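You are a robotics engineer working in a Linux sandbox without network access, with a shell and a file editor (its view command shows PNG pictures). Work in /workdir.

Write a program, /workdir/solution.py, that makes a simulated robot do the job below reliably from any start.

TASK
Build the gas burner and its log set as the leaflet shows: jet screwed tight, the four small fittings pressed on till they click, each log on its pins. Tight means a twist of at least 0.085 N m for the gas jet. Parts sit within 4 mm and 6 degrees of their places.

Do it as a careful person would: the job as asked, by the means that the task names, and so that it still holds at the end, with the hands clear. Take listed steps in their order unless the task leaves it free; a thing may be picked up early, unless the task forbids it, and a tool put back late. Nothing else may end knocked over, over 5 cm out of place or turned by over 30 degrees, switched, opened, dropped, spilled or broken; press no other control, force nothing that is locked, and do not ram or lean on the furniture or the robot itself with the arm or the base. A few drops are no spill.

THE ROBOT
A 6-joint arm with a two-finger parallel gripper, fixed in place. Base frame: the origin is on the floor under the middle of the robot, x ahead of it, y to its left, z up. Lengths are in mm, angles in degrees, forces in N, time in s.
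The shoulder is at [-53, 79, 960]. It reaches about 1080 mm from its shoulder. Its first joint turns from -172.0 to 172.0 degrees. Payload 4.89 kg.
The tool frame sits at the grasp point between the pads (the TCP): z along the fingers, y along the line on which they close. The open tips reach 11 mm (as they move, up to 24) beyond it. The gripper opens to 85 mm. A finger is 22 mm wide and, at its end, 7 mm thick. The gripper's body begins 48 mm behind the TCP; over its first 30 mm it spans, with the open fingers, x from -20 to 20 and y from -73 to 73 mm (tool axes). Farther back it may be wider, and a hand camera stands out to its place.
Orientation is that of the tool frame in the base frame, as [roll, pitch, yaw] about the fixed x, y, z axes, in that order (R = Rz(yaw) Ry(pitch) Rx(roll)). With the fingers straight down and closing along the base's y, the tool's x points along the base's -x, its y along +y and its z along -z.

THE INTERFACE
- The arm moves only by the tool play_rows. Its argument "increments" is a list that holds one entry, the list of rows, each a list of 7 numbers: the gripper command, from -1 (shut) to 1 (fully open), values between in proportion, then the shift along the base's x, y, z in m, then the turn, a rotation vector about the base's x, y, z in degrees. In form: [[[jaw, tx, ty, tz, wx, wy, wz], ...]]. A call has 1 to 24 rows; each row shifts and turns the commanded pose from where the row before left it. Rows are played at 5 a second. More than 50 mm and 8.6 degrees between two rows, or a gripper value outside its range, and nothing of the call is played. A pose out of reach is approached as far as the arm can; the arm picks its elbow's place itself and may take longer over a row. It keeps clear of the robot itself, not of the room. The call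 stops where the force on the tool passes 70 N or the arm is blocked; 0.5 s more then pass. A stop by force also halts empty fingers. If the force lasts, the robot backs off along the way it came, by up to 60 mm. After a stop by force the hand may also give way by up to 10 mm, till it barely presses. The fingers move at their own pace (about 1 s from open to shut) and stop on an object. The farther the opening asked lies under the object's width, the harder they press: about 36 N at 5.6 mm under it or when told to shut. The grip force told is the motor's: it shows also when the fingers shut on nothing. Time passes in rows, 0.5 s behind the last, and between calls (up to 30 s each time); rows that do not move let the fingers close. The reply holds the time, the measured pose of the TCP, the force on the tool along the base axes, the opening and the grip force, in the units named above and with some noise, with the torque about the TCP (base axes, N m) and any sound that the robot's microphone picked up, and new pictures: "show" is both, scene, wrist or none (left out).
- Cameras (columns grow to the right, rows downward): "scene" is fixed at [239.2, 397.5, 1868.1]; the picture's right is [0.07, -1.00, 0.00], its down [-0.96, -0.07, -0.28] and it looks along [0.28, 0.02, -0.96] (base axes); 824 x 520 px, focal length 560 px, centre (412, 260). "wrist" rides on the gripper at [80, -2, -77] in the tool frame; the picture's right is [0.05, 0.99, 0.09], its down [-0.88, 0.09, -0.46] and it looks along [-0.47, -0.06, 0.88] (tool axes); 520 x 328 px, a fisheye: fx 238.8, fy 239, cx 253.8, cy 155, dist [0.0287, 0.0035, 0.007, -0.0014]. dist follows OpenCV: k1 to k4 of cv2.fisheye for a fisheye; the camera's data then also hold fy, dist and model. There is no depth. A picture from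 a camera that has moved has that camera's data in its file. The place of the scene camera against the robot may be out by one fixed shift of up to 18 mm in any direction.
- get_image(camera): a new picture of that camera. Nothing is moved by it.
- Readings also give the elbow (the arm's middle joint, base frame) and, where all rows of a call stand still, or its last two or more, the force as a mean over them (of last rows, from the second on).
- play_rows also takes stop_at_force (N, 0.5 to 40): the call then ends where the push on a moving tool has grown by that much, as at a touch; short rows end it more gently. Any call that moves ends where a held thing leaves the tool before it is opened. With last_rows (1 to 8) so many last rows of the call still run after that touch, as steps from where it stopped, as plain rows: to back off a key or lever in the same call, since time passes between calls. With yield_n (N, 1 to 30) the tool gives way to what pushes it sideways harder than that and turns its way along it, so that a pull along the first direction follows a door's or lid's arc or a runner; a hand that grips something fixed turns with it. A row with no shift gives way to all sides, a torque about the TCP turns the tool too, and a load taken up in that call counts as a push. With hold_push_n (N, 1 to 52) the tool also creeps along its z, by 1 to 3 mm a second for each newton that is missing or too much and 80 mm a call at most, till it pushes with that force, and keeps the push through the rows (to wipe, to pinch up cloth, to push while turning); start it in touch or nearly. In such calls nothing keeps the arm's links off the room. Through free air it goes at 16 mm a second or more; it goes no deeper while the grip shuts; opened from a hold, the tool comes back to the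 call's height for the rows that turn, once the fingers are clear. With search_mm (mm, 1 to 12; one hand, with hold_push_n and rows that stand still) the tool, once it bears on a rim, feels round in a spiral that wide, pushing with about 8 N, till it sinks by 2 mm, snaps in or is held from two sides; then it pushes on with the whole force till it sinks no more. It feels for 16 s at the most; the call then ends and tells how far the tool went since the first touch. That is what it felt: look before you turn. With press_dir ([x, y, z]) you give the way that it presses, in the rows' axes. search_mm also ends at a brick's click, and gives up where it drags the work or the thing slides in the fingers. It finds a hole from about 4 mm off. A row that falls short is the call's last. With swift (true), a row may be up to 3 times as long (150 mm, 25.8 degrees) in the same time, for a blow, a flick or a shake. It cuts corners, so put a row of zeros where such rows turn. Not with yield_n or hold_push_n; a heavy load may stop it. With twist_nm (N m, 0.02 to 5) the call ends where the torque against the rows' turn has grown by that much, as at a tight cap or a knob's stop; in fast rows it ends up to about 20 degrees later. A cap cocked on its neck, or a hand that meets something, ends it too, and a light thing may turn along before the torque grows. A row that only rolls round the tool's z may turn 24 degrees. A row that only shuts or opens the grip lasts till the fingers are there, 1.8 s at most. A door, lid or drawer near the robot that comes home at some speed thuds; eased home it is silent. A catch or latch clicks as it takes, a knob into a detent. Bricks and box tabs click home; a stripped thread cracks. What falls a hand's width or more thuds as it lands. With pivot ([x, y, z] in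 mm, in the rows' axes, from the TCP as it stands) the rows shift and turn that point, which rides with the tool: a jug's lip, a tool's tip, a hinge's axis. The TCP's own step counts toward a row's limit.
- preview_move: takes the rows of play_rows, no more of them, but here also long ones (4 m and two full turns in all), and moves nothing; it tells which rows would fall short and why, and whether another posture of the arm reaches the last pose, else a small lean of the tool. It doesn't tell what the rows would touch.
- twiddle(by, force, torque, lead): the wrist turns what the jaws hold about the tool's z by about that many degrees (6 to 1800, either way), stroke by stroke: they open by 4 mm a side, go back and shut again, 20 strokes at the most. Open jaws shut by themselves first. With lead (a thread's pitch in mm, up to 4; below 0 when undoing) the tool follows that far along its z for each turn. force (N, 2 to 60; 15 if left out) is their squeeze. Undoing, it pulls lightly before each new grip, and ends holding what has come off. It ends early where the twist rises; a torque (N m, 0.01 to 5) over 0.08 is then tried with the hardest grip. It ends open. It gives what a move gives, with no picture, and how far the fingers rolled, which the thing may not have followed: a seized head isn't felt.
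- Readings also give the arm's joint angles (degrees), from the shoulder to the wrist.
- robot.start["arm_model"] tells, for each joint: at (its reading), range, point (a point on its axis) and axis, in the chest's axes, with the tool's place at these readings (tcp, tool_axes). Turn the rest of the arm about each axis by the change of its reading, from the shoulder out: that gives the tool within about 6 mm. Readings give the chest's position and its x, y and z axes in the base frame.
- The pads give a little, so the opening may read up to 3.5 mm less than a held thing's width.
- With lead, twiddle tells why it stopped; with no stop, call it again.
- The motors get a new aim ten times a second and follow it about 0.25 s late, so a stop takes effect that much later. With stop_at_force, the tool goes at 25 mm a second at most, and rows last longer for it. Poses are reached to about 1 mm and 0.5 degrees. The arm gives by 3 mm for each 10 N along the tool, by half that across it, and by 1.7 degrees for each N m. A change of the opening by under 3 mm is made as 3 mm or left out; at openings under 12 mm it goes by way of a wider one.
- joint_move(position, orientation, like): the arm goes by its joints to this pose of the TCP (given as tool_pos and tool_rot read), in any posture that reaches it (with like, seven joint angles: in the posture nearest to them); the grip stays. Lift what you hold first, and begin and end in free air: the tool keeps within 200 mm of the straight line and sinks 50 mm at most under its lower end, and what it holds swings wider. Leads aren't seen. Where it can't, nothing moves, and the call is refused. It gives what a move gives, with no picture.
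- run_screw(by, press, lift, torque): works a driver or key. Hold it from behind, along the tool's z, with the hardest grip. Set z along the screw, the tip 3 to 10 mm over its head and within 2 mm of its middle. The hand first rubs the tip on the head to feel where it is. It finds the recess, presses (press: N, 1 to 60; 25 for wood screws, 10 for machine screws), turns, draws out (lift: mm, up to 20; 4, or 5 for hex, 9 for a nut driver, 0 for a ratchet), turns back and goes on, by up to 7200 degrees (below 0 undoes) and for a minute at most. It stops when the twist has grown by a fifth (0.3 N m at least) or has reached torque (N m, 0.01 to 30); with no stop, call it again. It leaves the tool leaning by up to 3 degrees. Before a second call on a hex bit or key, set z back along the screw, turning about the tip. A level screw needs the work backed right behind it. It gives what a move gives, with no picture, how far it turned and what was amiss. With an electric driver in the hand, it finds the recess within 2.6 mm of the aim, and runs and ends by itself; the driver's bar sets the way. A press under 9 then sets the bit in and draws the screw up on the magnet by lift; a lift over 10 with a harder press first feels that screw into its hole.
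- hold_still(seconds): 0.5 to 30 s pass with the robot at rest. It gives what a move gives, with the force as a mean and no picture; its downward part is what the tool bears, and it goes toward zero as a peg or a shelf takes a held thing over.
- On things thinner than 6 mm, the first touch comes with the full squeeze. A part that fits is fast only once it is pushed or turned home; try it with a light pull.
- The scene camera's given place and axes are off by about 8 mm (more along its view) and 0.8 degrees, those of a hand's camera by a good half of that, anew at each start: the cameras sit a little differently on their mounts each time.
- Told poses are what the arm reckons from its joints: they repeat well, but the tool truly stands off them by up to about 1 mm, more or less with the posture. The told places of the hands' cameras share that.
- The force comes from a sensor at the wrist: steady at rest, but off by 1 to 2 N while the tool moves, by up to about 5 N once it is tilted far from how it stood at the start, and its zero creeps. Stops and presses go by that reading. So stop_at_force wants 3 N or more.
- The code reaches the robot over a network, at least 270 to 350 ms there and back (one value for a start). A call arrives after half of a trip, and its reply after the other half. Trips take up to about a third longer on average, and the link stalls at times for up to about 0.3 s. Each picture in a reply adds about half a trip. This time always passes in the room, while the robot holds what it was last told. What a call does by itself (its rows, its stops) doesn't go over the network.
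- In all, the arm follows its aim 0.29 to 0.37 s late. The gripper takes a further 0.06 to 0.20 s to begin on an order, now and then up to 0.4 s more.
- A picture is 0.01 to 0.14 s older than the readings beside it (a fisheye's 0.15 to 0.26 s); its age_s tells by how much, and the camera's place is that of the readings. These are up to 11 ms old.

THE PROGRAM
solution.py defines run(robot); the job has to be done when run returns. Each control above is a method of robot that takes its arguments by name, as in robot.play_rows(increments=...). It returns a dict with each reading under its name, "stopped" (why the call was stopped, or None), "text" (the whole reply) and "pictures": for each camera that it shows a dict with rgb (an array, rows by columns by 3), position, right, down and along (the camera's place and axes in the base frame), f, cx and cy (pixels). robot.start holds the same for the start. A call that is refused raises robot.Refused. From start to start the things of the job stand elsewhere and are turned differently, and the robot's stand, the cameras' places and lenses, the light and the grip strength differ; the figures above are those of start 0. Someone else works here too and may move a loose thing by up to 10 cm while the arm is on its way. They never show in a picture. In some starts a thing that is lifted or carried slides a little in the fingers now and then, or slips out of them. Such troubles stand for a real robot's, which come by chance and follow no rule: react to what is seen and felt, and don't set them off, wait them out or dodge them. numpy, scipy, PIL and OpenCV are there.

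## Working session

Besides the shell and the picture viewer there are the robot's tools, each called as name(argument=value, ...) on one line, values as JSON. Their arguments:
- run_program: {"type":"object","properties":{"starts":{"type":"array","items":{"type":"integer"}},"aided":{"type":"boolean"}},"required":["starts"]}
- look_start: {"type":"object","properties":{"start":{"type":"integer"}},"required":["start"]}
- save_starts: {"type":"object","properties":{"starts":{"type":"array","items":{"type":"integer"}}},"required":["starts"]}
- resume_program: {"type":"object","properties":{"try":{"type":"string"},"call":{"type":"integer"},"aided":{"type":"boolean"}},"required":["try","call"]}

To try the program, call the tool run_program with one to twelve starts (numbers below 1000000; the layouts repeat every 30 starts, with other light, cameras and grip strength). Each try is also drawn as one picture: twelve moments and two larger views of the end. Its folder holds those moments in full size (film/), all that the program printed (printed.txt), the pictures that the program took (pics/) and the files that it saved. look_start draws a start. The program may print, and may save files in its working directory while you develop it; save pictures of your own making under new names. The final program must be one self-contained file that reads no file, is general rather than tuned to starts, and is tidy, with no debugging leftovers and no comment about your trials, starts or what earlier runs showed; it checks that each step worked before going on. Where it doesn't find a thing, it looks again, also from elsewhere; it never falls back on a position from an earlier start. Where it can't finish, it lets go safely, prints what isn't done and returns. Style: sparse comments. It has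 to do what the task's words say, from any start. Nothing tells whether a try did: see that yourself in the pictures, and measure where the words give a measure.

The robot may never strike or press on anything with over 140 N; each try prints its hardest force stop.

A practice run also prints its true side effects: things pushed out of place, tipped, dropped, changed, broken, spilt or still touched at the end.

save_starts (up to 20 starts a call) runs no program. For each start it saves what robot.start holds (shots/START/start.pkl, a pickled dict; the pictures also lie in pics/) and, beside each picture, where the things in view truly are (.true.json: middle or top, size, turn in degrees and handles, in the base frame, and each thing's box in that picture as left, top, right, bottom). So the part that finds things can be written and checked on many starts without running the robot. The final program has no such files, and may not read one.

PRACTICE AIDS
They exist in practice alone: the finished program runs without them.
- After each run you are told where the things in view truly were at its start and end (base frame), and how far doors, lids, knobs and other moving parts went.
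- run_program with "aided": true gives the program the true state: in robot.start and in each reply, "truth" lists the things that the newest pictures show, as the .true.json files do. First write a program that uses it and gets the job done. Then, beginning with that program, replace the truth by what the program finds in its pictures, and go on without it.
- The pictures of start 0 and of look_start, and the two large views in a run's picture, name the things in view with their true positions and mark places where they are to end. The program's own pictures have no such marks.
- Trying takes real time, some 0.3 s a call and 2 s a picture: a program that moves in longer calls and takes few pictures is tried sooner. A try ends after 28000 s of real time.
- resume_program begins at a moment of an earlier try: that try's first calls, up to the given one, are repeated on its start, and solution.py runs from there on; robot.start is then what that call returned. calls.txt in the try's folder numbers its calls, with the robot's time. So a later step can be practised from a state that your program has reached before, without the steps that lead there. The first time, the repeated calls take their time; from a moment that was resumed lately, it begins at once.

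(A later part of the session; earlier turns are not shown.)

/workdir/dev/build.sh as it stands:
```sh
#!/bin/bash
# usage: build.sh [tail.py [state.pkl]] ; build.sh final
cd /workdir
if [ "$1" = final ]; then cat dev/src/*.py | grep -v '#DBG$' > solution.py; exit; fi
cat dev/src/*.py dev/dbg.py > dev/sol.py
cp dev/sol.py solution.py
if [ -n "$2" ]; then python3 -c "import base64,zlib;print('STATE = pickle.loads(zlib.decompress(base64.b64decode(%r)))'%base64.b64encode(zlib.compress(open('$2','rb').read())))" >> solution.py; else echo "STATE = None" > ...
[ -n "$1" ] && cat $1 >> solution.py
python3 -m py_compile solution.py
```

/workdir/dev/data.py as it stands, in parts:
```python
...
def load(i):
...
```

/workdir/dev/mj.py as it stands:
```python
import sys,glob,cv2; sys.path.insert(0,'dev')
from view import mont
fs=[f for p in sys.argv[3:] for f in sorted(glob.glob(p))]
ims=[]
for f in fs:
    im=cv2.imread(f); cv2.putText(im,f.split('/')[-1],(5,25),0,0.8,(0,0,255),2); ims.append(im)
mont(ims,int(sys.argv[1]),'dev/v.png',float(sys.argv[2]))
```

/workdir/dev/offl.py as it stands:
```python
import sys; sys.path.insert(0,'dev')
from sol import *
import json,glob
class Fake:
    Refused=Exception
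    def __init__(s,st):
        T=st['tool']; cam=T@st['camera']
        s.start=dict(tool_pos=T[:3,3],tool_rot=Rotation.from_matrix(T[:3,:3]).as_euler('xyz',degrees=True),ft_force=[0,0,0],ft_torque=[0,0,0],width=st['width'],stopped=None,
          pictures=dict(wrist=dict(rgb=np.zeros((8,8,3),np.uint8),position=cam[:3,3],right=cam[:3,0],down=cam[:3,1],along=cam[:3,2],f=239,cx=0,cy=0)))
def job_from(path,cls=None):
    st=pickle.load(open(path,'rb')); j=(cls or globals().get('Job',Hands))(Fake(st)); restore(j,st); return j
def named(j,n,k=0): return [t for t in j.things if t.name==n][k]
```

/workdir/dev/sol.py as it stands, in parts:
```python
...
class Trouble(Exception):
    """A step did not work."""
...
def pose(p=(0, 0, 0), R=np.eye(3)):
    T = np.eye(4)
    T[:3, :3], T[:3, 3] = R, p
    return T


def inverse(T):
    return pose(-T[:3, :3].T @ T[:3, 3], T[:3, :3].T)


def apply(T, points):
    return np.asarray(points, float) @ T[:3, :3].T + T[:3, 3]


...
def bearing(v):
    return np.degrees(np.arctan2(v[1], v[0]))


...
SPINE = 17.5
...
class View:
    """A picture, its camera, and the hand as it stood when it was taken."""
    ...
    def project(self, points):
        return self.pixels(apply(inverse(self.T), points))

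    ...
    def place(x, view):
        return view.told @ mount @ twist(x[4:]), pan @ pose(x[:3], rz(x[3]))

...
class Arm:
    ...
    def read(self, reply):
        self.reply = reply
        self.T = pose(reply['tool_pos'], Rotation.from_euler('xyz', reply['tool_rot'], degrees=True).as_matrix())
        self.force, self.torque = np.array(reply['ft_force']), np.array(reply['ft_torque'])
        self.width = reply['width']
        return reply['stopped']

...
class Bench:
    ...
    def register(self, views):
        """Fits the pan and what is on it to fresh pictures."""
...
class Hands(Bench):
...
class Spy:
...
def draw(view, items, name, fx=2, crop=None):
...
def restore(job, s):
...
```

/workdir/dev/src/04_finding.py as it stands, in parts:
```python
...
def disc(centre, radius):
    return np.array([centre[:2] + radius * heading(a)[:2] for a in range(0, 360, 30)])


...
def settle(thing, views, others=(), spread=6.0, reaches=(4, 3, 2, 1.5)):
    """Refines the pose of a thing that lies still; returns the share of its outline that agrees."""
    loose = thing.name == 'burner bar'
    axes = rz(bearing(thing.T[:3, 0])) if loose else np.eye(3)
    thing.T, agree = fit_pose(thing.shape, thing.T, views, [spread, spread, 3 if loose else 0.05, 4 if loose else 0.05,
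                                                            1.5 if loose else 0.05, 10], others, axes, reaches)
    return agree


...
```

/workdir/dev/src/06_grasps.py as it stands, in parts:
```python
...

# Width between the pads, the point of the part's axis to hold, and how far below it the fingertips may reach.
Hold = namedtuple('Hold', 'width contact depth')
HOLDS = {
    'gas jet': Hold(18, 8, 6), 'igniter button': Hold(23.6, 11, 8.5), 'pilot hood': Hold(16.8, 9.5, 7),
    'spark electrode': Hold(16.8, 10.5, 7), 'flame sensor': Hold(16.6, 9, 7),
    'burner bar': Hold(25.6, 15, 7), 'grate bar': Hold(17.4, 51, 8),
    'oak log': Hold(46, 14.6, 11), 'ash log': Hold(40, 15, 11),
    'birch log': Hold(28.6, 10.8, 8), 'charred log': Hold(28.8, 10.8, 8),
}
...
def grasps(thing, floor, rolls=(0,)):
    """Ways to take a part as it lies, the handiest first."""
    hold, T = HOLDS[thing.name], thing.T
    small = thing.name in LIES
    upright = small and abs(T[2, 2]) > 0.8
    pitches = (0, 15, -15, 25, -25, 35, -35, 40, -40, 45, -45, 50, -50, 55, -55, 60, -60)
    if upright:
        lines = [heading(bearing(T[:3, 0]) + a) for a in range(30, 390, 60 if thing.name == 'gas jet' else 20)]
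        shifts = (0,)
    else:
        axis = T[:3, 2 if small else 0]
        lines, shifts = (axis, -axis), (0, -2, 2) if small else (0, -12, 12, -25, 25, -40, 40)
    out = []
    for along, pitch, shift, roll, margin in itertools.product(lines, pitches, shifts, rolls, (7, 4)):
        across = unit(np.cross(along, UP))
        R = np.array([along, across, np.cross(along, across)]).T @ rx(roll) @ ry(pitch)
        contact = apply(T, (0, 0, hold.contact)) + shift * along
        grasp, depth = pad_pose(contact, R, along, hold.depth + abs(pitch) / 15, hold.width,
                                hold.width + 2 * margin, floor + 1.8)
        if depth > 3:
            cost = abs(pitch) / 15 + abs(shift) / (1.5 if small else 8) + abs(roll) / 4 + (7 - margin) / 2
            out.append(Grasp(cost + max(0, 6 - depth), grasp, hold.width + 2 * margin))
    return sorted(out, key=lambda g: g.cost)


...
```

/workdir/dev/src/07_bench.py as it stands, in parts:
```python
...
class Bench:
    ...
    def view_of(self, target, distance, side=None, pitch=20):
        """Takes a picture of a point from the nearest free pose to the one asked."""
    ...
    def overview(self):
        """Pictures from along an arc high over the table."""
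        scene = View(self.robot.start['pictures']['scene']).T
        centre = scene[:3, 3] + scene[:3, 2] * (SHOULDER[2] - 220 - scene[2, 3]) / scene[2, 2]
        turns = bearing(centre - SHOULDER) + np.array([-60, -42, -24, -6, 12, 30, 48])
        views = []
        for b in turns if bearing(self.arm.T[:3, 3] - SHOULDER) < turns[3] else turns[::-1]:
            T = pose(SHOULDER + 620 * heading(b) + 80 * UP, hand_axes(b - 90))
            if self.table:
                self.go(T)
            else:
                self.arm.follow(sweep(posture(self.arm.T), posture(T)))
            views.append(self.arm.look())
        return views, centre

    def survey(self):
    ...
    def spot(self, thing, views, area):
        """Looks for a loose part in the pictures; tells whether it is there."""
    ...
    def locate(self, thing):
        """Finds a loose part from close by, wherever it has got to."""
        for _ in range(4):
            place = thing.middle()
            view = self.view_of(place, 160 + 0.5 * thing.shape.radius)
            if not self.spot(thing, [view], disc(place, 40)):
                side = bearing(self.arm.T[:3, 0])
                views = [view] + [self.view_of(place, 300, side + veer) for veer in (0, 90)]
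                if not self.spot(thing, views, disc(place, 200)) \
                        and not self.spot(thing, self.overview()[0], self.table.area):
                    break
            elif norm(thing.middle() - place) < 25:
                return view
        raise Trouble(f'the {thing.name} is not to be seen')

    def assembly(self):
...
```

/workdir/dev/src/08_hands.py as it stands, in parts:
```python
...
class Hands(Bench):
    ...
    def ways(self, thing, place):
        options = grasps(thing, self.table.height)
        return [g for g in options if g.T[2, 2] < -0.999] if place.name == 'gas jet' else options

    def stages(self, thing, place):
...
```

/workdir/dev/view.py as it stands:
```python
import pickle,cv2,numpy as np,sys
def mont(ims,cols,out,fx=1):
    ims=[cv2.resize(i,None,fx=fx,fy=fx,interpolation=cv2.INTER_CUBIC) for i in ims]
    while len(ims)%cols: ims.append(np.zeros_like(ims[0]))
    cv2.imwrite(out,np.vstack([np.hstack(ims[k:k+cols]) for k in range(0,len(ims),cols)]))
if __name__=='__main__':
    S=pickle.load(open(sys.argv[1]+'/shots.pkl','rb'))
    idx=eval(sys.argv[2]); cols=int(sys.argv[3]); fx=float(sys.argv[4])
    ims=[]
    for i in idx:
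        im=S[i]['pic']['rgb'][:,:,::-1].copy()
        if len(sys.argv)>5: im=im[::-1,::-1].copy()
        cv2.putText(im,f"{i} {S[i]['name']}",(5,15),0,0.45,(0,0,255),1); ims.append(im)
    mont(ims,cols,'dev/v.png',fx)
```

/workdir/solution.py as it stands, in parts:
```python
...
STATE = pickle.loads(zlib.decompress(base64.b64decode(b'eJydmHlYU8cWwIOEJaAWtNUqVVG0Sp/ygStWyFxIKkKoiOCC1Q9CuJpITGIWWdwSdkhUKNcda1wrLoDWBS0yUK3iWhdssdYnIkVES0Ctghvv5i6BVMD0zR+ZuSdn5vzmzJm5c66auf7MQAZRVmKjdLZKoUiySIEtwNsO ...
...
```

View /workdir/dev/v.png

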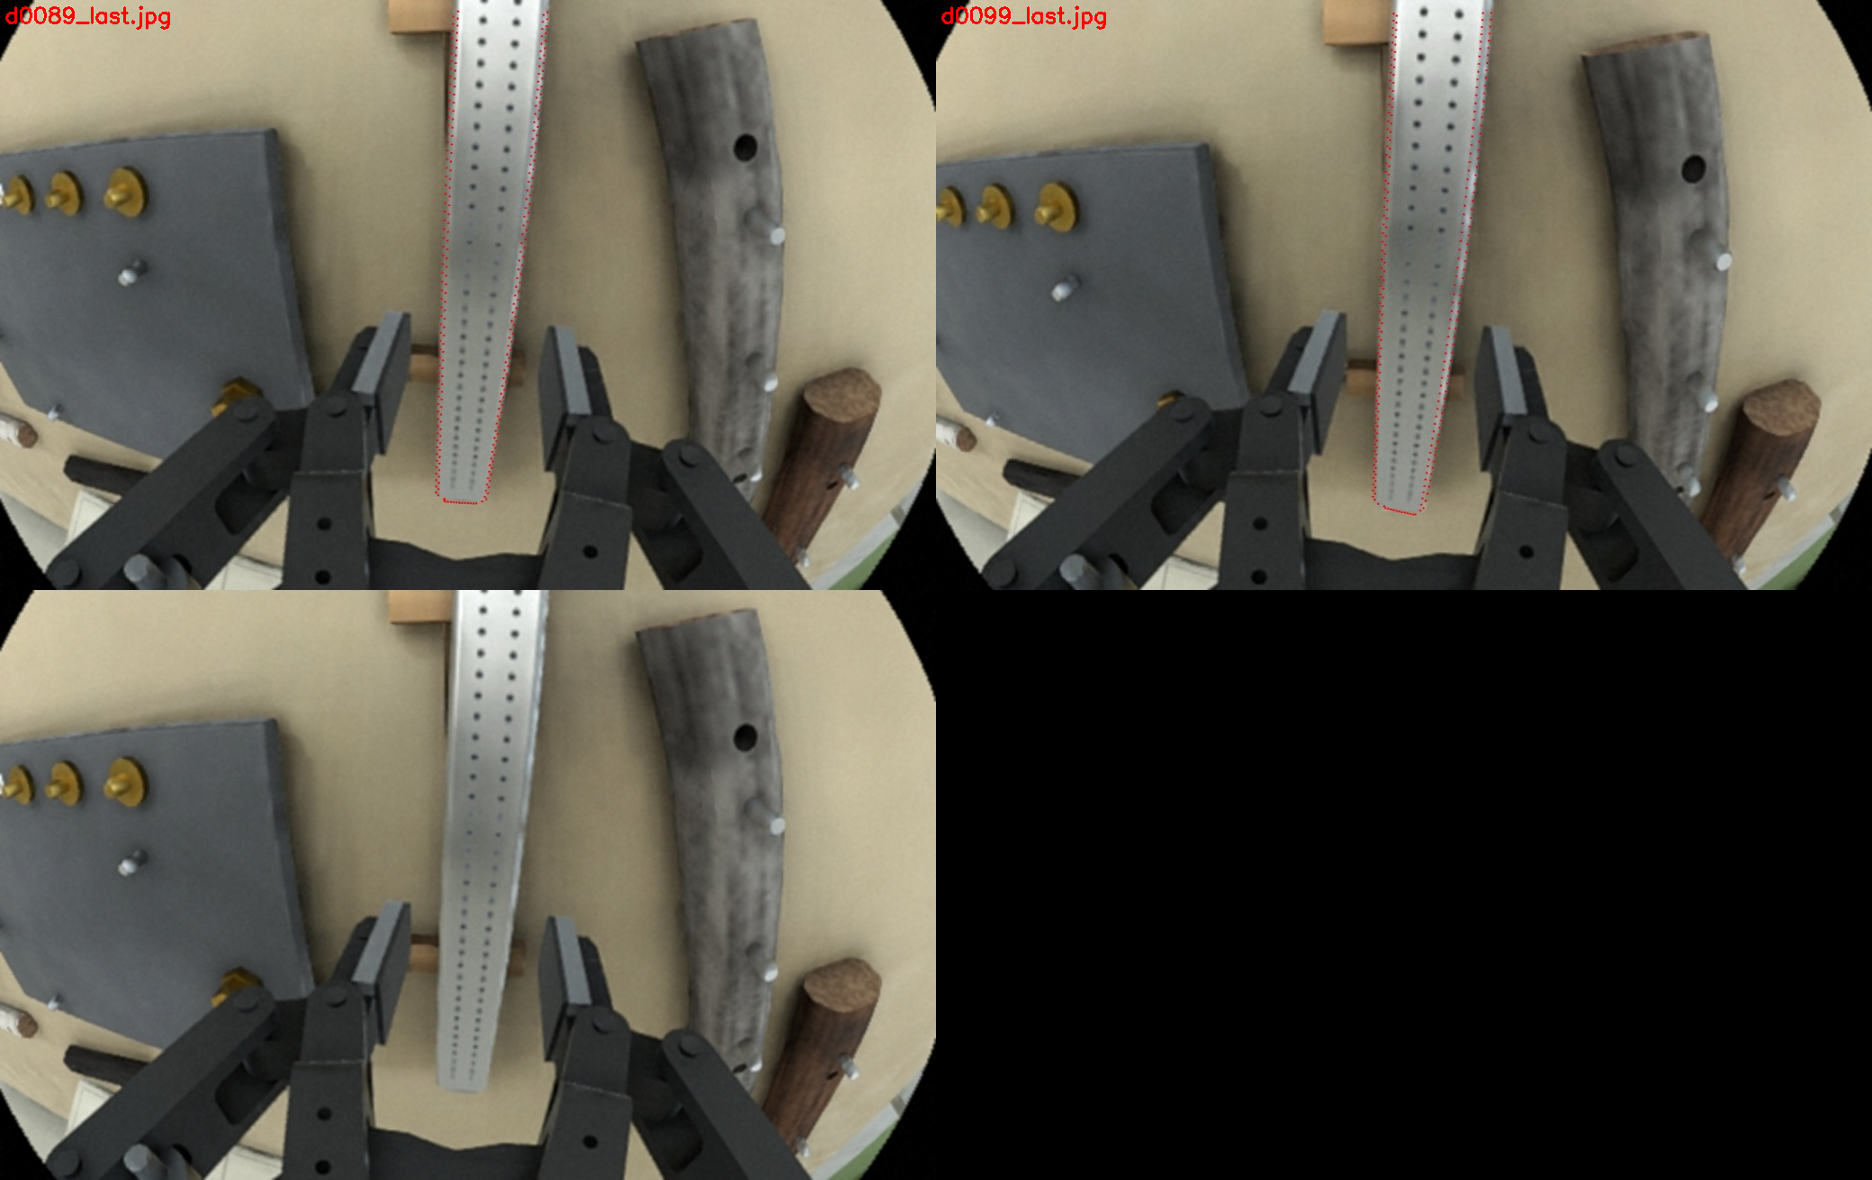

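```bash
cd /workdir; python3 - <<'E'
p='/workdir/dev/src/04_finding.py'
s=open(p).read()
s=s.replace("loose = thing.name == 'burner bar'\n","loose = thing.name == 'burner bar' and len(views) > 1\n")
open(p,'w').write(s)
p='/workdir/dev/src/06_grasps.py'
s=open(p).read()
s=s.replace("""'gas jet': Hold(18, 8, 6), 'igniter button': Hold(23.6, 11, 8.5), 'pilot hood': Hold(16.8, 9.5, 7),
    'spark electrode': Hold(16.8, 10.5, 7), 'flame sensor': Hold(16.6, 9, 7),
    'burner bar': Hold(25.6, 15, 7), 'grate bar': Hold(17.4, 51, 8),
    'oak log': Hold(46, 14.6, 11), 'ash log': Hold(40, 15, 11),
    'birch log': Hold(28.6, 10.8, 8), 'charred log': Hold(28.8, 10.8, 8),""","""'gas jet': Hold(18, (0, 0, 8), 6),
    'igniter button': Hold(23.6, (0, 0, 11), 8.5),
    'pilot hood': Hold(16.8, (0, 0, 9.5), 7),
    'spark electrode': Hold(16.8, (0, 0, 10.5), 7),
    'flame sensor': Hold(16.6, (0, 0, 9), 7),
    'burner bar': Hold(25.6, (40, 0, 15), 7),
    'grate bar': Hold(17.4, (0, 0, 51), 8),
    'oak log': Hold(46, (0, 0, 14.6), 11),
    'ash log': Hold(40, (0, 0, 15), 11),
    'birch log': Hold(28.6, (0, 0, 10.8), 8),
    'charred log': Hold(28.8, (0, 0, 10.8), 8),""")
s=s.replace("apply(T, (0, 0, hold.contact))","apply(T, hold.contact)")
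s=s.replace("the point of the part's axis to hold","the point to hold")
open(p,'w').write(s)
p='/workdir/dev/src/08_hands.py'
s=open(p).read()
s=s.replace("""        return [g for g in options if g.T[2, 2] < -0.999] if place.name == 'gas jet' else options
""","""        if thing.name == 'gas jet':
            return [g for g in options if g.T[2, 2] < -0.999]
        if thing.name == 'burner bar':
            tab = apply(thing.T, (122, 0, 12))
            return [g for g in options if 55 < apply(inverse(g.T), tab)[0] < 88]
        return options
""")
open(p,'w').write(s)
p='/workdir/dev/src/07_bench.py'
s=open(p).read()
s=s.replace("""            view = self.view_of(place, 160 + 0.5 * thing.shape.radius)
            if not self.spot(thing, [view], disc(place, 40)):
                side = bearing(self.arm.T[:3, 0])
                views = [view] + [self.view_of(place, 300, side + veer) for veer in (0, 90)]
""","""            views = [self.view_of(place, 160 + 0.5 * thing.shape.radius)]
            side = bearing(self.arm.T[:3, 0])
            if thing.name == 'burner bar':
                views += [self.view_of(apply(thing.T, (x, 0, 10)), 190, side + x, -5) for x in (-90, 90)]
            if not self.spot(thing, views, disc(place, 40)):
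                views += [self.view_of(place, 300, side + veer) for veer in (0, 90)]
""")
s=s.replace("""                return view
        raise Trouble(f'the {thing.name} is not""","""                return
        raise Trouble(f'the {thing.name} is not""")
open(p,'w').write(s)
E
dev/build.sh dev/e1.py runs/015_start0/s0083.pkl
```

```text
(no output)
```

resume_program(try="015_start0", call=83, aided=true)

```text
start 0: the program crashed; ended at 358 s after 36 calls; force stops 0; side effects: none; picture: runs/018_start0/film.png
truly, at the start (base frame, mm): burner bar middle [358.0, 583.0, 753.0], turned 38.0 degrees; grate bar middle [644.0, 172.0, 777.0], turned -55.0 degrees; grate bar middle [684.0, 84.0, 777.0], turned 147.0 degrees; oak log middle [347.0, 880.0, 763.0], turned 57.0 degrees; ash log middle [300.0, 670.0, 763.0], turned -119.0 degrees; birch log middle [758.0, 82.0, 750.0], turned -135.0 degrees; charred log middle [733.0, 479.0, 750.0], turned 140.0 degrees; birch log middle [863.0, 312.0, 750.0], turned -46.0 degrees; gas jet middle [510.0, 183.0, 748.0], turned 144.0 degrees; pilot hood middle [882.0, 36.0, 747.0], turned 69.0 degrees; spark electrode middle [790.0, 294.0, 747.0], turned -168.0 degrees; flame sensor middle [486.0, 270.0, 745.0], turned -173.0 degrees; igniter button middle [564.0, 219.0, 749.0], turned -146.0 degrees; wooden rest middle [341.0, 561.0, 742.0], turned -49.0 degrees; burner pan middle [541.0, 431.0, 763.0], turned -52.0 degrees
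truly, at the end (base frame, mm): burner bar middle [552.0, 444.0, 783.0], turned -52.0 degrees; grate bar middle [644.0, 172.0, 777.0], turned -55.0 degrees; grate bar middle [684.0, 84.0, 777.0], turned 147.0 degrees; oak log middle [347.0, 880.0, 763.0], turned 57.0 degrees; ash log middle [300.0, 670.0, 763.0], turned -119.0 degrees; birch log middle [758.0, 82.0, 750.0], turned -135.0 degrees; charred log middle [733.0, 479.0, 750.0], turned 140.0 degrees; birch log middle [863.0, 312.0, 750.0], turned -46.0 degrees; pilot hood middle [882.0, 36.0, 747.0], turned 69.0 degrees; spark electrode middle [790.0, 294.0, 747.0], turned -168.0 degrees; flame sensor middle [486.0, 270.0, 745.0], turned -173.0 degrees; igniter button middle [564.0, 219.0, 749.0], turned -146.0 degrees
[91 307s cpu1] spot burner bar 0.53 off [-1.   0.2 -0.6] yaw 38.0 tilt 0
[91 307s cpu1] plan burner bar 0.05 [  50.  581.  773.   -0.   90. -168.] [  27.  552.  798.   -1.   90. -101.]
[94 315s cpu1] last look 0.65 [ 0.54 -0.22  0.01] off [-0.5  0.  -0.6] yaw 38.0 tilt 0
[98 323s cpu1] gripped 25.90 [-0.2 -0.4  1.1] [ 0.48  0.43 -0.17]
[99 324s cpu1] lifted 25.90 [-0.2  0.2 -1.6] [ 0.04 -0.09 -0.03]
[101 330s cpu2] register [-0.53 -0.12  0.15] [0.   0.   0.09] 0.88
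[101 330s cpu2] measure [0.95 0.09 1.23] [ 0.19  2.42 -0.03] 0.50
[104 334s cpu2] aligned 0.62 [0.18 0.29 0.8 ] [ 0.19 -0.29  0.04]
[106 336s cpu2] register [ 0.02 -0.16  0.05] [ 0.    0.   -0.02] 0.84
[106 336s cpu2] measure [ 0.55  0.03 -0.04] [0.55 1.76 0.15] 0.45
[109 341s cpu2] aligned 0.90 [ 0.78 -0.6   0.2 ] [-0.24 -0.17 -0.04]
[109 341s cpu2] snapshot 
[110 342s cpu2] 16.09 [ 4.5 -4.3  1.5] [-0.44 -0.35  0.06] 25.90
[111 344s cpu2] 15.86 [ 4.9 -4.4  3.3] [-0.44 -0.31 -0.01] 25.90
[112 346s cpu2] 15.76 [ 4.  -4.8  5.9] [-0.43 -0.26 -0.04] 25.90
[113 347s cpu2] 15.76 [ 4.  -4.8  6.1] [-0.45 -0.3  -0.04] 25.90
[117 352s cpu2] snapshot 
[119 357s cpu2] spot pilot hood 1.33 off [-0.1  0.6 -0.2] yaw 69.0 tilt 89
[119 357s cpu181] fetch pilot hood None
Traceback (most recent call last):
  File "solution.py", line 1418, in run
    thing = carry(job, PLACES[2])
  File "solution.py", line 1385, in carry
    job.fetch(thing, place)
    ~~~~~~~~~^^^^^^^^^^^^^^
  File "solution.py", line 1255, in fetch
    raise Trouble(f'the {thing.name} cannot be reached')
<run_path>.Trouble: the pilot hood cannot be reached
```

```bash
cd /workdir; cat runs/018_start0/printed.txt | cut -c1-200; ls runs/018_start0
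```

```text
[91 307s cpu1] spot burner bar 0.53 off [-1.   0.2 -0.6] yaw 38.0 tilt 0
[91 307s cpu1] plan burner bar 0.05 [  50.  581.  773.   -0.   90. -168.] [  27.  552.  798.   -1.   90. -101.]
[94 315s cpu1] last look 0.65 [ 0.54 -0.22  0.01] off [-0.5  0.  -0.6] yaw 38.0 tilt 0
[98 323s cpu1] gripped 25.90 [-0.2 -0.4  1.1] [ 0.48  0.43 -0.17]
[99 324s cpu1] lifted 25.90 [-0.2  0.2 -1.6] [ 0.04 -0.09 -0.03]
[101 330s cpu2] register [-0.53 -0.12  0.15] [0.   0.   0.09] 0.88
[101 330s cpu2] measure [0.95 0.09 1.23] [ 0.19  2.42 -0.03] 0.50
[104 334s cpu2] aligned 0.62 [0.18 0.29 0.8 ] [ 0.19 -0.29  0.04]
[106 336s cpu2] register [ 0.02 -0.16  0.05] [ 0.    0.   -0.02] 0.84
[106 336s cpu2] measure [ 0.55  0.03 -0.04] [0.55 1.76 0.15] 0.45
[109 341s cpu2] aligned 0.90 [ 0.78 -0.6   0.2 ] [-0.24 -0.17 -0.04]
[109 341s cpu2] snapshot 
[110 342s cpu2] 16.09 [ 4.5 -4.3  1.5] [-0.44 -0.35  0.06] 25.90
[111 344s cpu2] 15.86 [ 4.9 -4.4  3.3] [-0.44 -0.31 -0.01] 25.90
[112 346s cpu2] 15.76 [ 4.  -4.8  5.9] [-0.43 -0.26 -0.04] 25.90
[113 347s cpu2] 15.76 [ 4.  -4.8  6.1] [-0.45 -0.3  -0.04] 25.90
[117 352s cpu2] snapshot 
[119 357s cpu2] spot pilot hood 1.33 off [-0.1  0.6 -0.2] yaw 69.0 tilt 89
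[119 357s cpu181] fetch pilot hood None
Traceback (most recent call last):
  File "solution.py", line 1418, in run
    thing = carry(job, PLACES[2])
  File "solution.py", line 1385, in carry
    job.fetch(thing, place)
    ~~~~~~~~~^^^^^^^^^^^^^^
  File "solution.py", line 1255, in fetch
    raise Trouble(f'the {thing.name} cannot be reached')
<run_path>.Trouble: the pilot hood cannot be reached
calls.txt
d0094_last.jpg
d0101_align.jpg
d0106_align.jpg
d0114_touch.jpg
d0117_after.jpg
film
film.png
log.pkl
pics
printed.txt
s0109.pkl
s0117.pkl
solution.py
```

```bash
cd /workdir; python3 dev/mj.py 2 0.9 'runs/018_start0/d*.jpg'
```

```text
(no output)
```

View /workdir/dev/v.png

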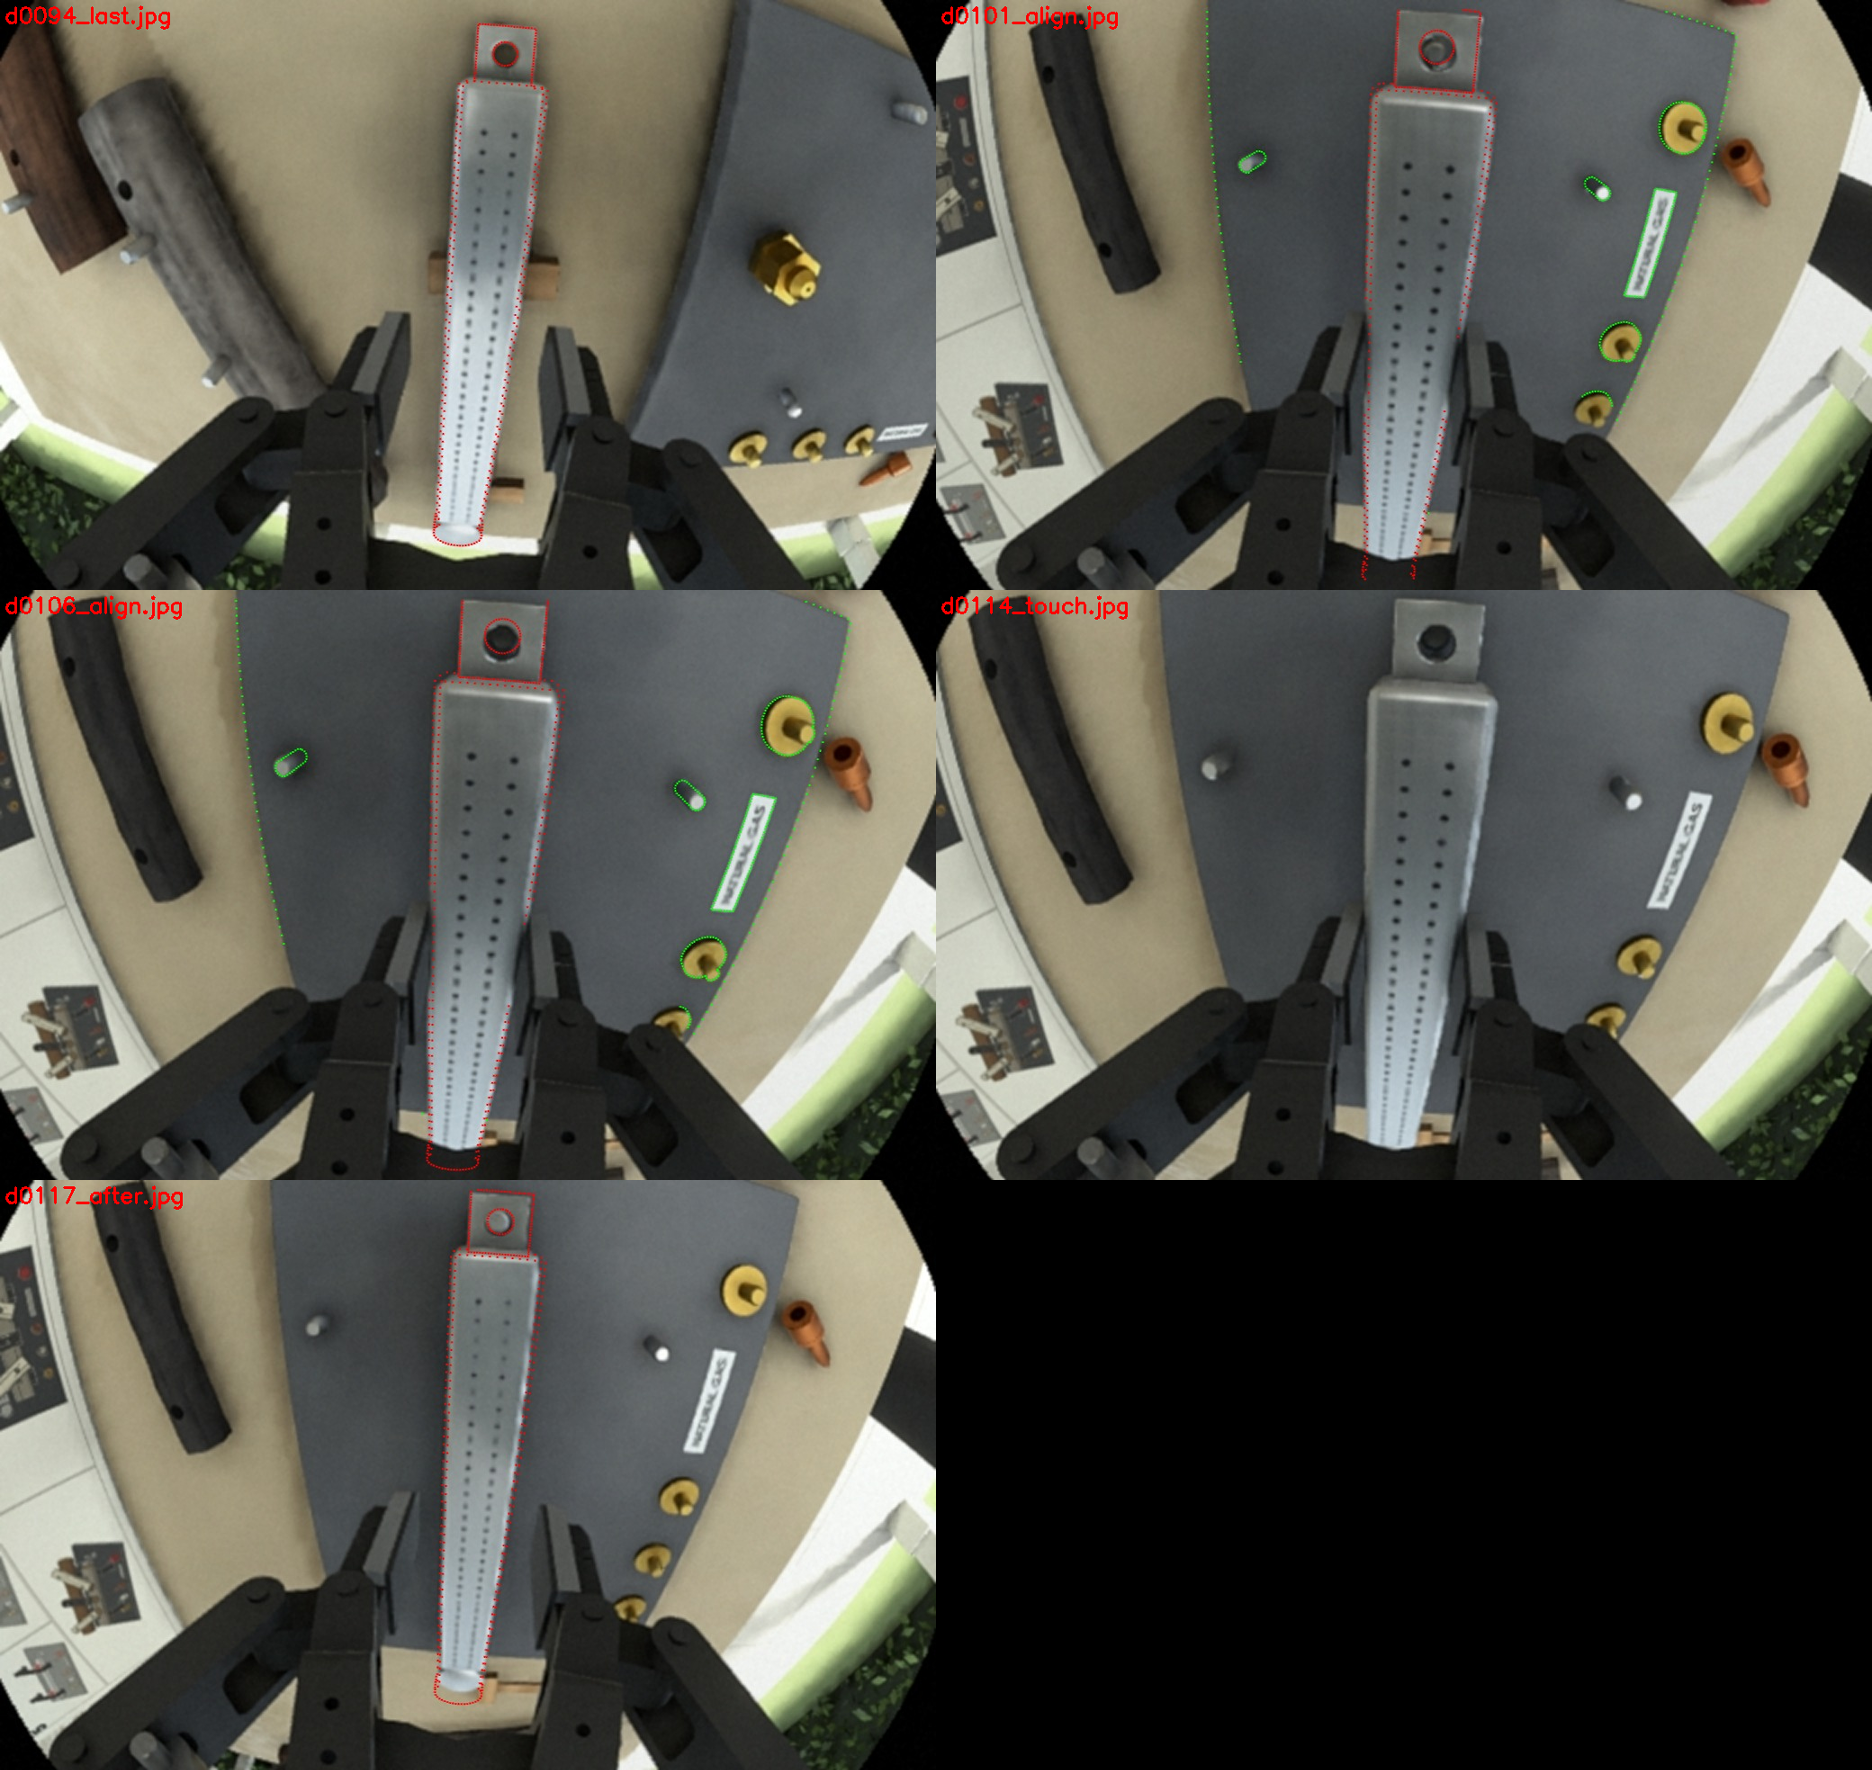

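```bash
cd /workdir; cat dev/m_big.py | head -60; cat dev/fit.py | head -80; python3 - <<'E'
import pickle
S=pickle.load(open('/workdir/runs/005_start0/shots.pkl','rb'))
print([(i,s['name']) for i,s in enumerate(S)])
E
ls runs/018_start0/pics
```

```text
from fit import *
S=pickle.load(open('runs/005_start0/shots.pkl','rb'))
_,_,fix=pickle.load(open('dev/pan0.pkl','rb'))
outs=[]
def do(sh,make,par,T,pf,free=None):
    T,par,_=shape_fit(sh,make,par,[],T,fix,pose_free=pf,reaches=(6,4),verbose=False)
    T,par,_=shape_fit(sh,make,par,free or list(par),T,fix,pose_free=pf,reaches=(8,6,4,3,3,2,2,1.5),verbose=False)
    print(np.round(T[:3,3],2),np.round(Rot.from_matrix(T[:3,:3]).as_euler('xyz',degrees=True),2),{k:round(float(v),2) for k,v in par.items()})
    show(sh[:3],make,par,T,fix,out='dev/t.png',cols=3,size=(640,330),pad=6); outs.append(cv2.imread('dev/t.png'))
def rodx(L,ry,rz,zc,lo,hi,n=24):
    a=np.arange(n)*2*np.pi/n
    return np.array([(x,ry*np.cos(t),np.clip(zc+rz*np.sin(t),lo,hi)) for x in(-L,L) for t in a])
def log(npins):
    def make(p):
        o=[(rodx(p['L'],p['r'],p['rz'],p['zc'],0,p['H']),'wood')]
        for sg in(-1,1):
            o.append((lathev([(p['hr'],p['H']-1),(p['hr'],p['H']+0.05)],(sg*p['hx']+p['h0'],p['hy'])),'hole'))
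        if npins:
            for x in(-1,0,1): o.append((lathev([(p['pr'],p['H']),(p['pr'],p['pt'])],(x*p['px']+p['h0'],p['hy'])),'steel'))
        return o
    return make
do([S[i] for i in(22,23,21,25,26)],log(3),dict(L=140,r=22,rz=22,zc=18,H=36,hr=4,hx=80,h0=0,hy=0,pr=3,pt=49,px=100),pose([347,880,738],Rz(57)),(0,1,5))
do([S[i] for i in(24,25,26,15,16,17,21,22)],log(3),dict(L=115,r=20,rz=20,zc=18,H=35,hr=4,hx=80,h0=0,hy=0,pr=3,pt=49,px=56),pose([300,670,738],Rz(-119)),(0,1,5))
do([S[i] for i in(27,28,29,18,3,4,5)],log(0),dict(L=74.5,r=14.5,rz=14.5,zc=12,H=24,hr=4,hx=49,h0=0,hy=0),pose([758,82,738],Rz(-135)),(0,1,5))
do([S[i] for i in(30,31,32,37,43)],log(0),dict(L=70,r=14.5,rz=14.5,zc=12,H=24,hr=4,hx=45,h0=0,hy=0),pose([733,479,738],Rz(140)),(0,1,5))
def grate(p):
    o=[(boxv((-p['L'],p['L']),(-p['w'],p['w']),(p['b'],p['t'])),'iron')]
    for sg in(-1,1):
        o.append((boxv((sg*p['l0'],sg*p['l1']),(-p['lw'],p['lw']),(p['fh'],p['b'])),'iron'))
        o.append((boxv((sg*p['f0'],sg*p['f1']),(-p['fw'],p['fw']),(0,p['fh'])),'iron'))
        o.append((lathev([(p['pr'],p['t']),(p['pr'],p['pt'])],(sg*p['px']+p['p0'],0)),'steel'))
    return o
do([S[i] for i in(18,19,20,27,0,12,13,14,29)],grate,dict(L=77,w=8,b=46,t=58,l0=59,l1=77,lw=8,fh=6,f0=59,f1=77,fw=16,pr=3,pt=78,px=45,p0=0),pose([644,172,738],Rz(35)),(0,1,5))
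def bar(p):
    a=p['w']; c=p['c']
    tube=np.array([(x,y,z) for x in(p['x0'],p['x1']) for y,z in[(-a,p['z0']+c),(-a+c,p['z0']),(a-c,p['z0']),(a,p['z0']+c),(a,p['z1']-c),(a-c,p['z1']),(-a+c,p['z1']),(-a,p['z1']-c)]])
    return [(tube,'steel'),(lathev([(p['br'],p['b0']),(p['br'],p['b1']),(p['br2'],p['b2'])],(-122,0)),'steel'),
      (boxv((p['x1'],p['t1']),(-p['tw'],p['tw']),(p['tz0'],p['tz1'])),'steel'),(lathev([(p['hr'],p['tz1']-1),(p['hr'],p['tz1']+0.05)],(p['hx'],0)),'hole')]
do([S[i] for i in(17,21,34,16,25,33,15,22,24,26,35,38)],bar,dict(w=12,c=2,x0=-106,x1=112,z0=4,z1=20,br=14.5,b0=0,b1=18,br2=10,b2=22,t1=131,tw=9,tz0=4,tz1=8,hr=4,hx=122),pose([358,583,742],Rz(38))@pose([2.5,0,0]),(0,1,5))
cv2.imwrite('dev/v.png',np.vstack(outs))
from geo import *
class Piece:
    def __init__(s,verts,tone):
        s.v=np.array(verts,float); s.tone=tone
        eq=ConvexHull(s.v).equations
        s.planes=eq[np.unique(np.round(eq,4),axis=0,return_index=True)[1]]
        s.c=(s.v.min(0)+s.v.max(0))/2; s.r=np.linalg.norm(s.v-s.c,axis=1).max()
def boxv(x,y,z): return np.array([(a,b,c) for a in x for b in y for c in z],float)
def lathev(prof,at=(0,0),n=24,ph=0):
    a=np.radians(ph)+np.arange(n)*2*np.pi/n
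    return np.array([(at[0]+r*np.cos(t),at[1]+r*np.sin(t),z) for r,z in prof for t in a])
def cast(scene,o,D):
    """nearest hit per ray: distance, tone, piece object id"""
    best=np.full(len(D),np.inf); who=np.full(len(D),-1); k=0
    for pieces,T in scene:
        oo=(o-T[:3,3])@T[:3,:3]; DD=D@T[:3,:3]
        for p in pieces:
            v=p.c-oo; al=DD@v
            i=np.nonzero((v@v-al*al<p.r*p.r)&(al>-p.r))[0]
            if len(i):
                num=-(p.planes[:,:3]@oo+p.planes[:,3]); den=DD[i]@p.planes[:,:3].T
                t=num/np.where(abs(den)<1e-9,1e-9,den)
                t0=np.where(den<0,t,-np.inf).max(1); t1=np.where(den>=0,t,np.inf).min(1)
                h=(t0<t1)&(t0>0)&(t0<best[i]); best[i[h]]=t0[h]; who[i[h]]=k
            k+=1
    return best,who
def contour(view,pieces,T,others=(),spacing=2.0,gap=1.0):
    o=view.T[:3,3]; oo=ap(inv(T),o); out=[]
    for k,p in enumerate(pieces):
        d=unit(p.v-oo); w=unit(d.mean(0))
        if (d@w).min()<0.05: continue
        u=unit(np.cross(w,[0.3,0.5,0.81])); v=np.cross(w,u)
        g=np.stack([d@u,d@v],1)/(d@w)[:,None]
        h=cv2.convexHull((g*1000).astype(np.float32),returnPoints=False)[:,0]
        if len(h)<3: continue
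        h2=np.roll(h,-1)
        L=np.linalg.norm(d[h]-d[h2],axis=1)*view.f[0]; cum=np.r_[0,np.cumsum(L)]
        sp=spacing if cum[-1]<400 else spacing*2
        t=np.arange(sp/2,cum[-1],sp); e=np.searchsorted(cum,t,side='right')-1; fr=(t-cum[e])/L[e]
        A,B=p.v[h[e]],p.v[h2[e]]
        ra,rb=np.linalg.norm(A-oo,axis=1),np.linalg.norm(B-oo,axis=1)
        fr=fr*ra/(fr*ra+(1-fr)*rb)
        P=A+(B-A)*fr[:,None]
        N=unit(np.cross(A-oo,B-oo)); N*=-np.sign(N@w)[:,None]
        out.append(np.c_[P,N,np.full(len(P),k),h[e],h2[e],fr])
    if not out: return None
    out=np.vstack(out); P=ap(T,out[:,:3]); N=out[:,3:6]@T[:3,:3].T; D=unit(P-o)
    uv=view.project(P); n=unit(view.project(P+N*0.1)-uv)
    H,W=view.rgb.shape[:2]
    ok=(uv[:,0]>5)&(uv[:,0]<W-6)&(uv[:,1]>5)&(uv[:,1]<H-6)&(D@view.T[:3,2]>0.45)
    scene=[(pieces,T)]+list(others); tones=np.array([p.tone for ps,_ in scene for p in ps]+['table'])
    e=gap/view.f[0]
    _,wi=cast(scene,o,unit(D-N*e*0.5)); do,wo=cast(scene,o,unit(D+N*e))
    ok&=(wi==out[:,6])&(tones[wo]!=tones[wi])&(tones[wo]!='hand')
    return dict(P=out[ok,:3],uv=uv[ok],n=n[ok],k=out[ok,6].astype(int),ij=out[ok,7:9].astype(int),fr=out[ok,9],ti=tones[wi[ok]],to=tones[wo[ok]])
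def prep(view):
    if not hasattr(view,'lab'):
        x=view.rgb.astype(np.float32)
        y=x.mean(2)
        view.lab=cv2.GaussianBlur(np.dstack([y,1.2*(x[...,0]-x[...,1]),1.0*((x[...,0]+x[...,1])/2-x[...,2])]),(0,0),0.5)
    return view.lab
def search(view,c,reach):
    s=np.arange(-reach-1.5,reach+1.51,0.5)
    q=(c['uv'][:,None]+c['n'][:,None]*s[None,:,None]).astype(np.float32)
    pr=cv2.remap(prep(view),q[...,0],q[...,1],cv2.INTER_CUBIC)
    g=np.linalg.norm(pr[:,3:]-pr[:,:-3],axis=2); sc=(s[3:]+s[:-3])/2
    pk=(g[:,1:-1]>=g[:,:-2])&(g[:,1:-1]>g[:,2:])
    val=np.where(pk,g[:,1:-1]*np.exp(-0.5*(sc[1:-1]/(0.9*reach))**2),0)
    j=val.argmax(1)+1; r=np.arange(len(j)); a,b,d=g[r,j-1],g[r,j],g[r,j+1]
    off=sc[j]+0.25*(a-d)/np.minimum(a-2*b+d,-1e-6)
    return np.where(val.max(1)>0,off,0),np.where(val.max(1)>0,b,0)
def overlay(view,c,off=None,fx=3,box=None):
    im=cv2.resize(view.rgb[:,:,::-1],None,fx=fx,fy=fx,interpolation=cv2.INTER_CUBIC)
    if c is not None:
      for i,u in enumerate(c['uv']):
        q=(u+0.5)*fx-0.5; cv2.circle(im,(int(q[0]*8),int(q[1]*8)),8,(0,255,0),-1,cv2.LINE_AA,3)
    if box is not None: im=im[box[1]*fx:box[3]*fx,box[0]*fx:box[2]*fx]
    return im
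def finger_pieces(w):
    out=[]
[(0, 'gas jet'), (1, 'gas jet'), (2, 'gas jet'), (3, 'pilot hood'), (4, 'pilot hood'), (5, 'pilot hood'), (6, 'spark electrode'), (7, 'spark electrode'), (8, 'spark electrode'), (9, 'flame sensor'), (10, 'flame sensor'), (11, 'flame sensor'), (12, 'igniter button'), (13, 'igniter button'), (14, 'igniter button'), (15, 'burner bar'), (16, 'burner bar'), (17, 'burner bar'), (18, 'grate bar'), (19, 'grate bar'), (20, 'grate bar'), (21, 'oak log'), (22, 'oak log'), (23, 'oak log'), (24, 'ash log'), (25, 'ash log'), (26, 'ash log'), (27, 'birch log'), (28, 'birch log'), (29, 'birch log'), (30, 'charred log'), (31, 'charred log'), (32, 'charred log'), (33, 'pan'), (34, 'pan'), (35, 'pan'), (36, 'pan'), (37, 'pan'), (38, 'pan'), (39, 'pan'), (40, 'pan'), (41, 'pan'), (42, 'pan'), (43, 'pan')]
110_wrist.json
110_wrist.png
113_wrist.json
113_wrist.png
115_wrist.json
115_wrist.png
119_wrist.json
119_wrist.png
122_wrist.json
122_wrist.png
130_wrist.json
130_wrist.png
135_wrist.json
135_wrist.png
144_wrist.json
144_wrist.png
147_wrist.json
147_wrist.png
150_wrist.json
150_wrist.png
```

```bash
cd /workdir; cat > dev/e2.py <<'E'


def run(robot):
    job = Hands(Spy(robot)); arm = job.arm
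    restore(job, STATE)
    bar = job.mounted[-1]; bar.T = job.pan.T @ pose((0, SPINE, 34))
    out = []
    ax = bearing(job.pan.T[:3, 0])
    for x, side, pitch, d in ((122, -90, -30, 150), (122, 0, -30, 150), (115, -45, 0, 150), (100, -90, 28, 190), (-122, -90, -30, 150), (-122, -150, -30, 150), (-115, -90, 0, 150), (0, -90, 28, 190), (0, -90, -20, 160), (-100, -90, 28, 190)):
        v = job.view_of(apply(job.pan.T, (x, SPINE, 42)), d, ax + side, pitch)
        job.register([v])
        out.append((v, job.pan.T))
        draw(v, [], 'bar', 2)
    pickle.dump([(dict(rgb=v.rgb, f=v.f[0], fy=v.f[1], cx=v.c[0], cy=v.c[1], dist=v.k, model='fisheye', position=v.T[:3, 3], right=v.T[:3, 0], down=v.T[:3, 1], along=v.T[:3, 2]), v.tool, arm.width, P) for v, P in out], open('views.pkl', 'wb'))
E
dev/build.sh dev/e2.py runs/018_start0/s0117.pkl
```

```text
(no output)
```

resume_program(try="018_start0", call=117)

```text
start 0: the program ran to its end; ended at 404 s after 20 calls; force stops 0; side effects: none; picture: runs/019_start0/film.png
truly, at the start (base frame, mm): burner bar middle [358.0, 583.0, 753.0], turned 38.0 degrees; grate bar middle [644.0, 172.0, 777.0], turned -55.0 degrees; grate bar middle [684.0, 84.0, 777.0], turned 147.0 degrees; oak log middle [347.0, 880.0, 763.0], turned 57.0 degrees; ash log middle [300.0, 670.0, 763.0], turned -119.0 degrees; birch log middle [758.0, 82.0, 750.0], turned -135.0 degrees; charred log middle [733.0, 479.0, 750.0], turned 140.0 degrees; birch log middle [863.0, 312.0, 750.0], turned -46.0 degrees; gas jet middle [510.0, 183.0, 748.0], turned 144.0 degrees; pilot hood middle [882.0, 36.0, 747.0], turned 69.0 degrees; spark electrode middle [790.0, 294.0, 747.0], turned -168.0 degrees; flame sensor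 middle [486.0, 270.0, 745.0], turned -173.0 degrees; igniter button middle [564.0, 219.0, 749.0], turned -146.0 degrees; wooden rest middle [341.0, 561.0, 742.0], turned -49.0 degrees; burner pan middle [541.0, 431.0, 763.0], turned -52.0 degrees
truly, at the end (base frame, mm): burner bar middle [553.0, 444.0, 783.0], turned -52.0 degrees; grate bar middle [644.0, 172.0, 777.0], turned -55.0 degrees; grate bar middle [684.0, 84.0, 777.0], turned 147.0 degrees; oak log middle [347.0, 880.0, 763.0], turned 57.0 degrees; ash log middle [300.0, 670.0, 763.0], turned -119.0 degrees; birch log middle [758.0, 82.0, 750.0], turned -135.0 degrees; charred log middle [733.0, 479.0, 750.0], turned 140.0 degrees; birch log middle [863.0, 312.0, 750.0], turned -46.0 degrees; pilot hood middle [882.0, 36.0, 747.0], turned 69.0 degrees; spark electrode middle [790.0, 294.0, 747.0], turned -168.0 degrees; flame sensor middle [486.0, 270.0, 745.0], turned -173.0 degrees; igniter button middle [564.0, 219.0, 749.0], turned -146.0 degrees; burner pan middle [541.0, 431.0, 763.0], turned -52.0 degrees; wooden rest middle [341.0, 561.0, 742.0], turned -49.0 degrees; leaflet middle [828.0, 665.0, 871.0], turned -56.0 degrees
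[119 358s cpu0] register [-0.18 -0.04 -0.06] [-0.  0.  0.] 0.66
[121 364s cpu0] register [ 0.28  0.14 -0.27] [-0.    0.01 -0.04] 0.66
[123 369s cpu1] register [ 0.13 -0.13  0.32] [-0.    0.    0.03] 0.80
[125 374s cpu1] register [ 0.15  0.25 -0.02] [-0.   -0.    0.05] 0.76
[127 379s cpu1] register [ 0.12 -0.13 -0.58] [-0.    0.    0.06] 0.67
[129 384s cpu1] register [-0.34 -0.45  0.25] [-0.01  0.   -0.11] 0.73
[131 390s cpu1] register [-0.22  0.53  0.1 ] [0.   0.   0.18] 0.74
[133 394s cpu1] register [0.3  0.15 0.04] [-0.    0.   -0.09] 0.75
[135 398s cpu1] register [-0.31 -0.06 -0.52] [-0.   -0.   -0.02] 0.63
[137 403s cpu1] register [0.07 0.33 0.68] [0. 0. 0.] 0.79
```

```bash
cd /workdir; cat > dev/t.py <<'E'
from offl import *
from view import mont
V=pickle.load(open('runs/019_start0/views.pkl','rb')); ims=[]
for (p,tool,w,P),x in zip(V,(122,122,115,100,-122,-122,-115,0,0,-100)):
    v=View(p,tool,w); u=v.project(apply(P,(x,SPINE,42))).astype(int)
    ims.append(cv2.resize(cv2.getRectSubPix(v.rgb[:,:,::-1].copy(),(150,110),(float(u[0]),float(u[1]))),None,fx=4,fy=4,interpolation=cv2.INTER_CUBIC))
mont(ims,3,'dev/v.png')
E
python3 dev/t.py
```

```text
(no output)
```

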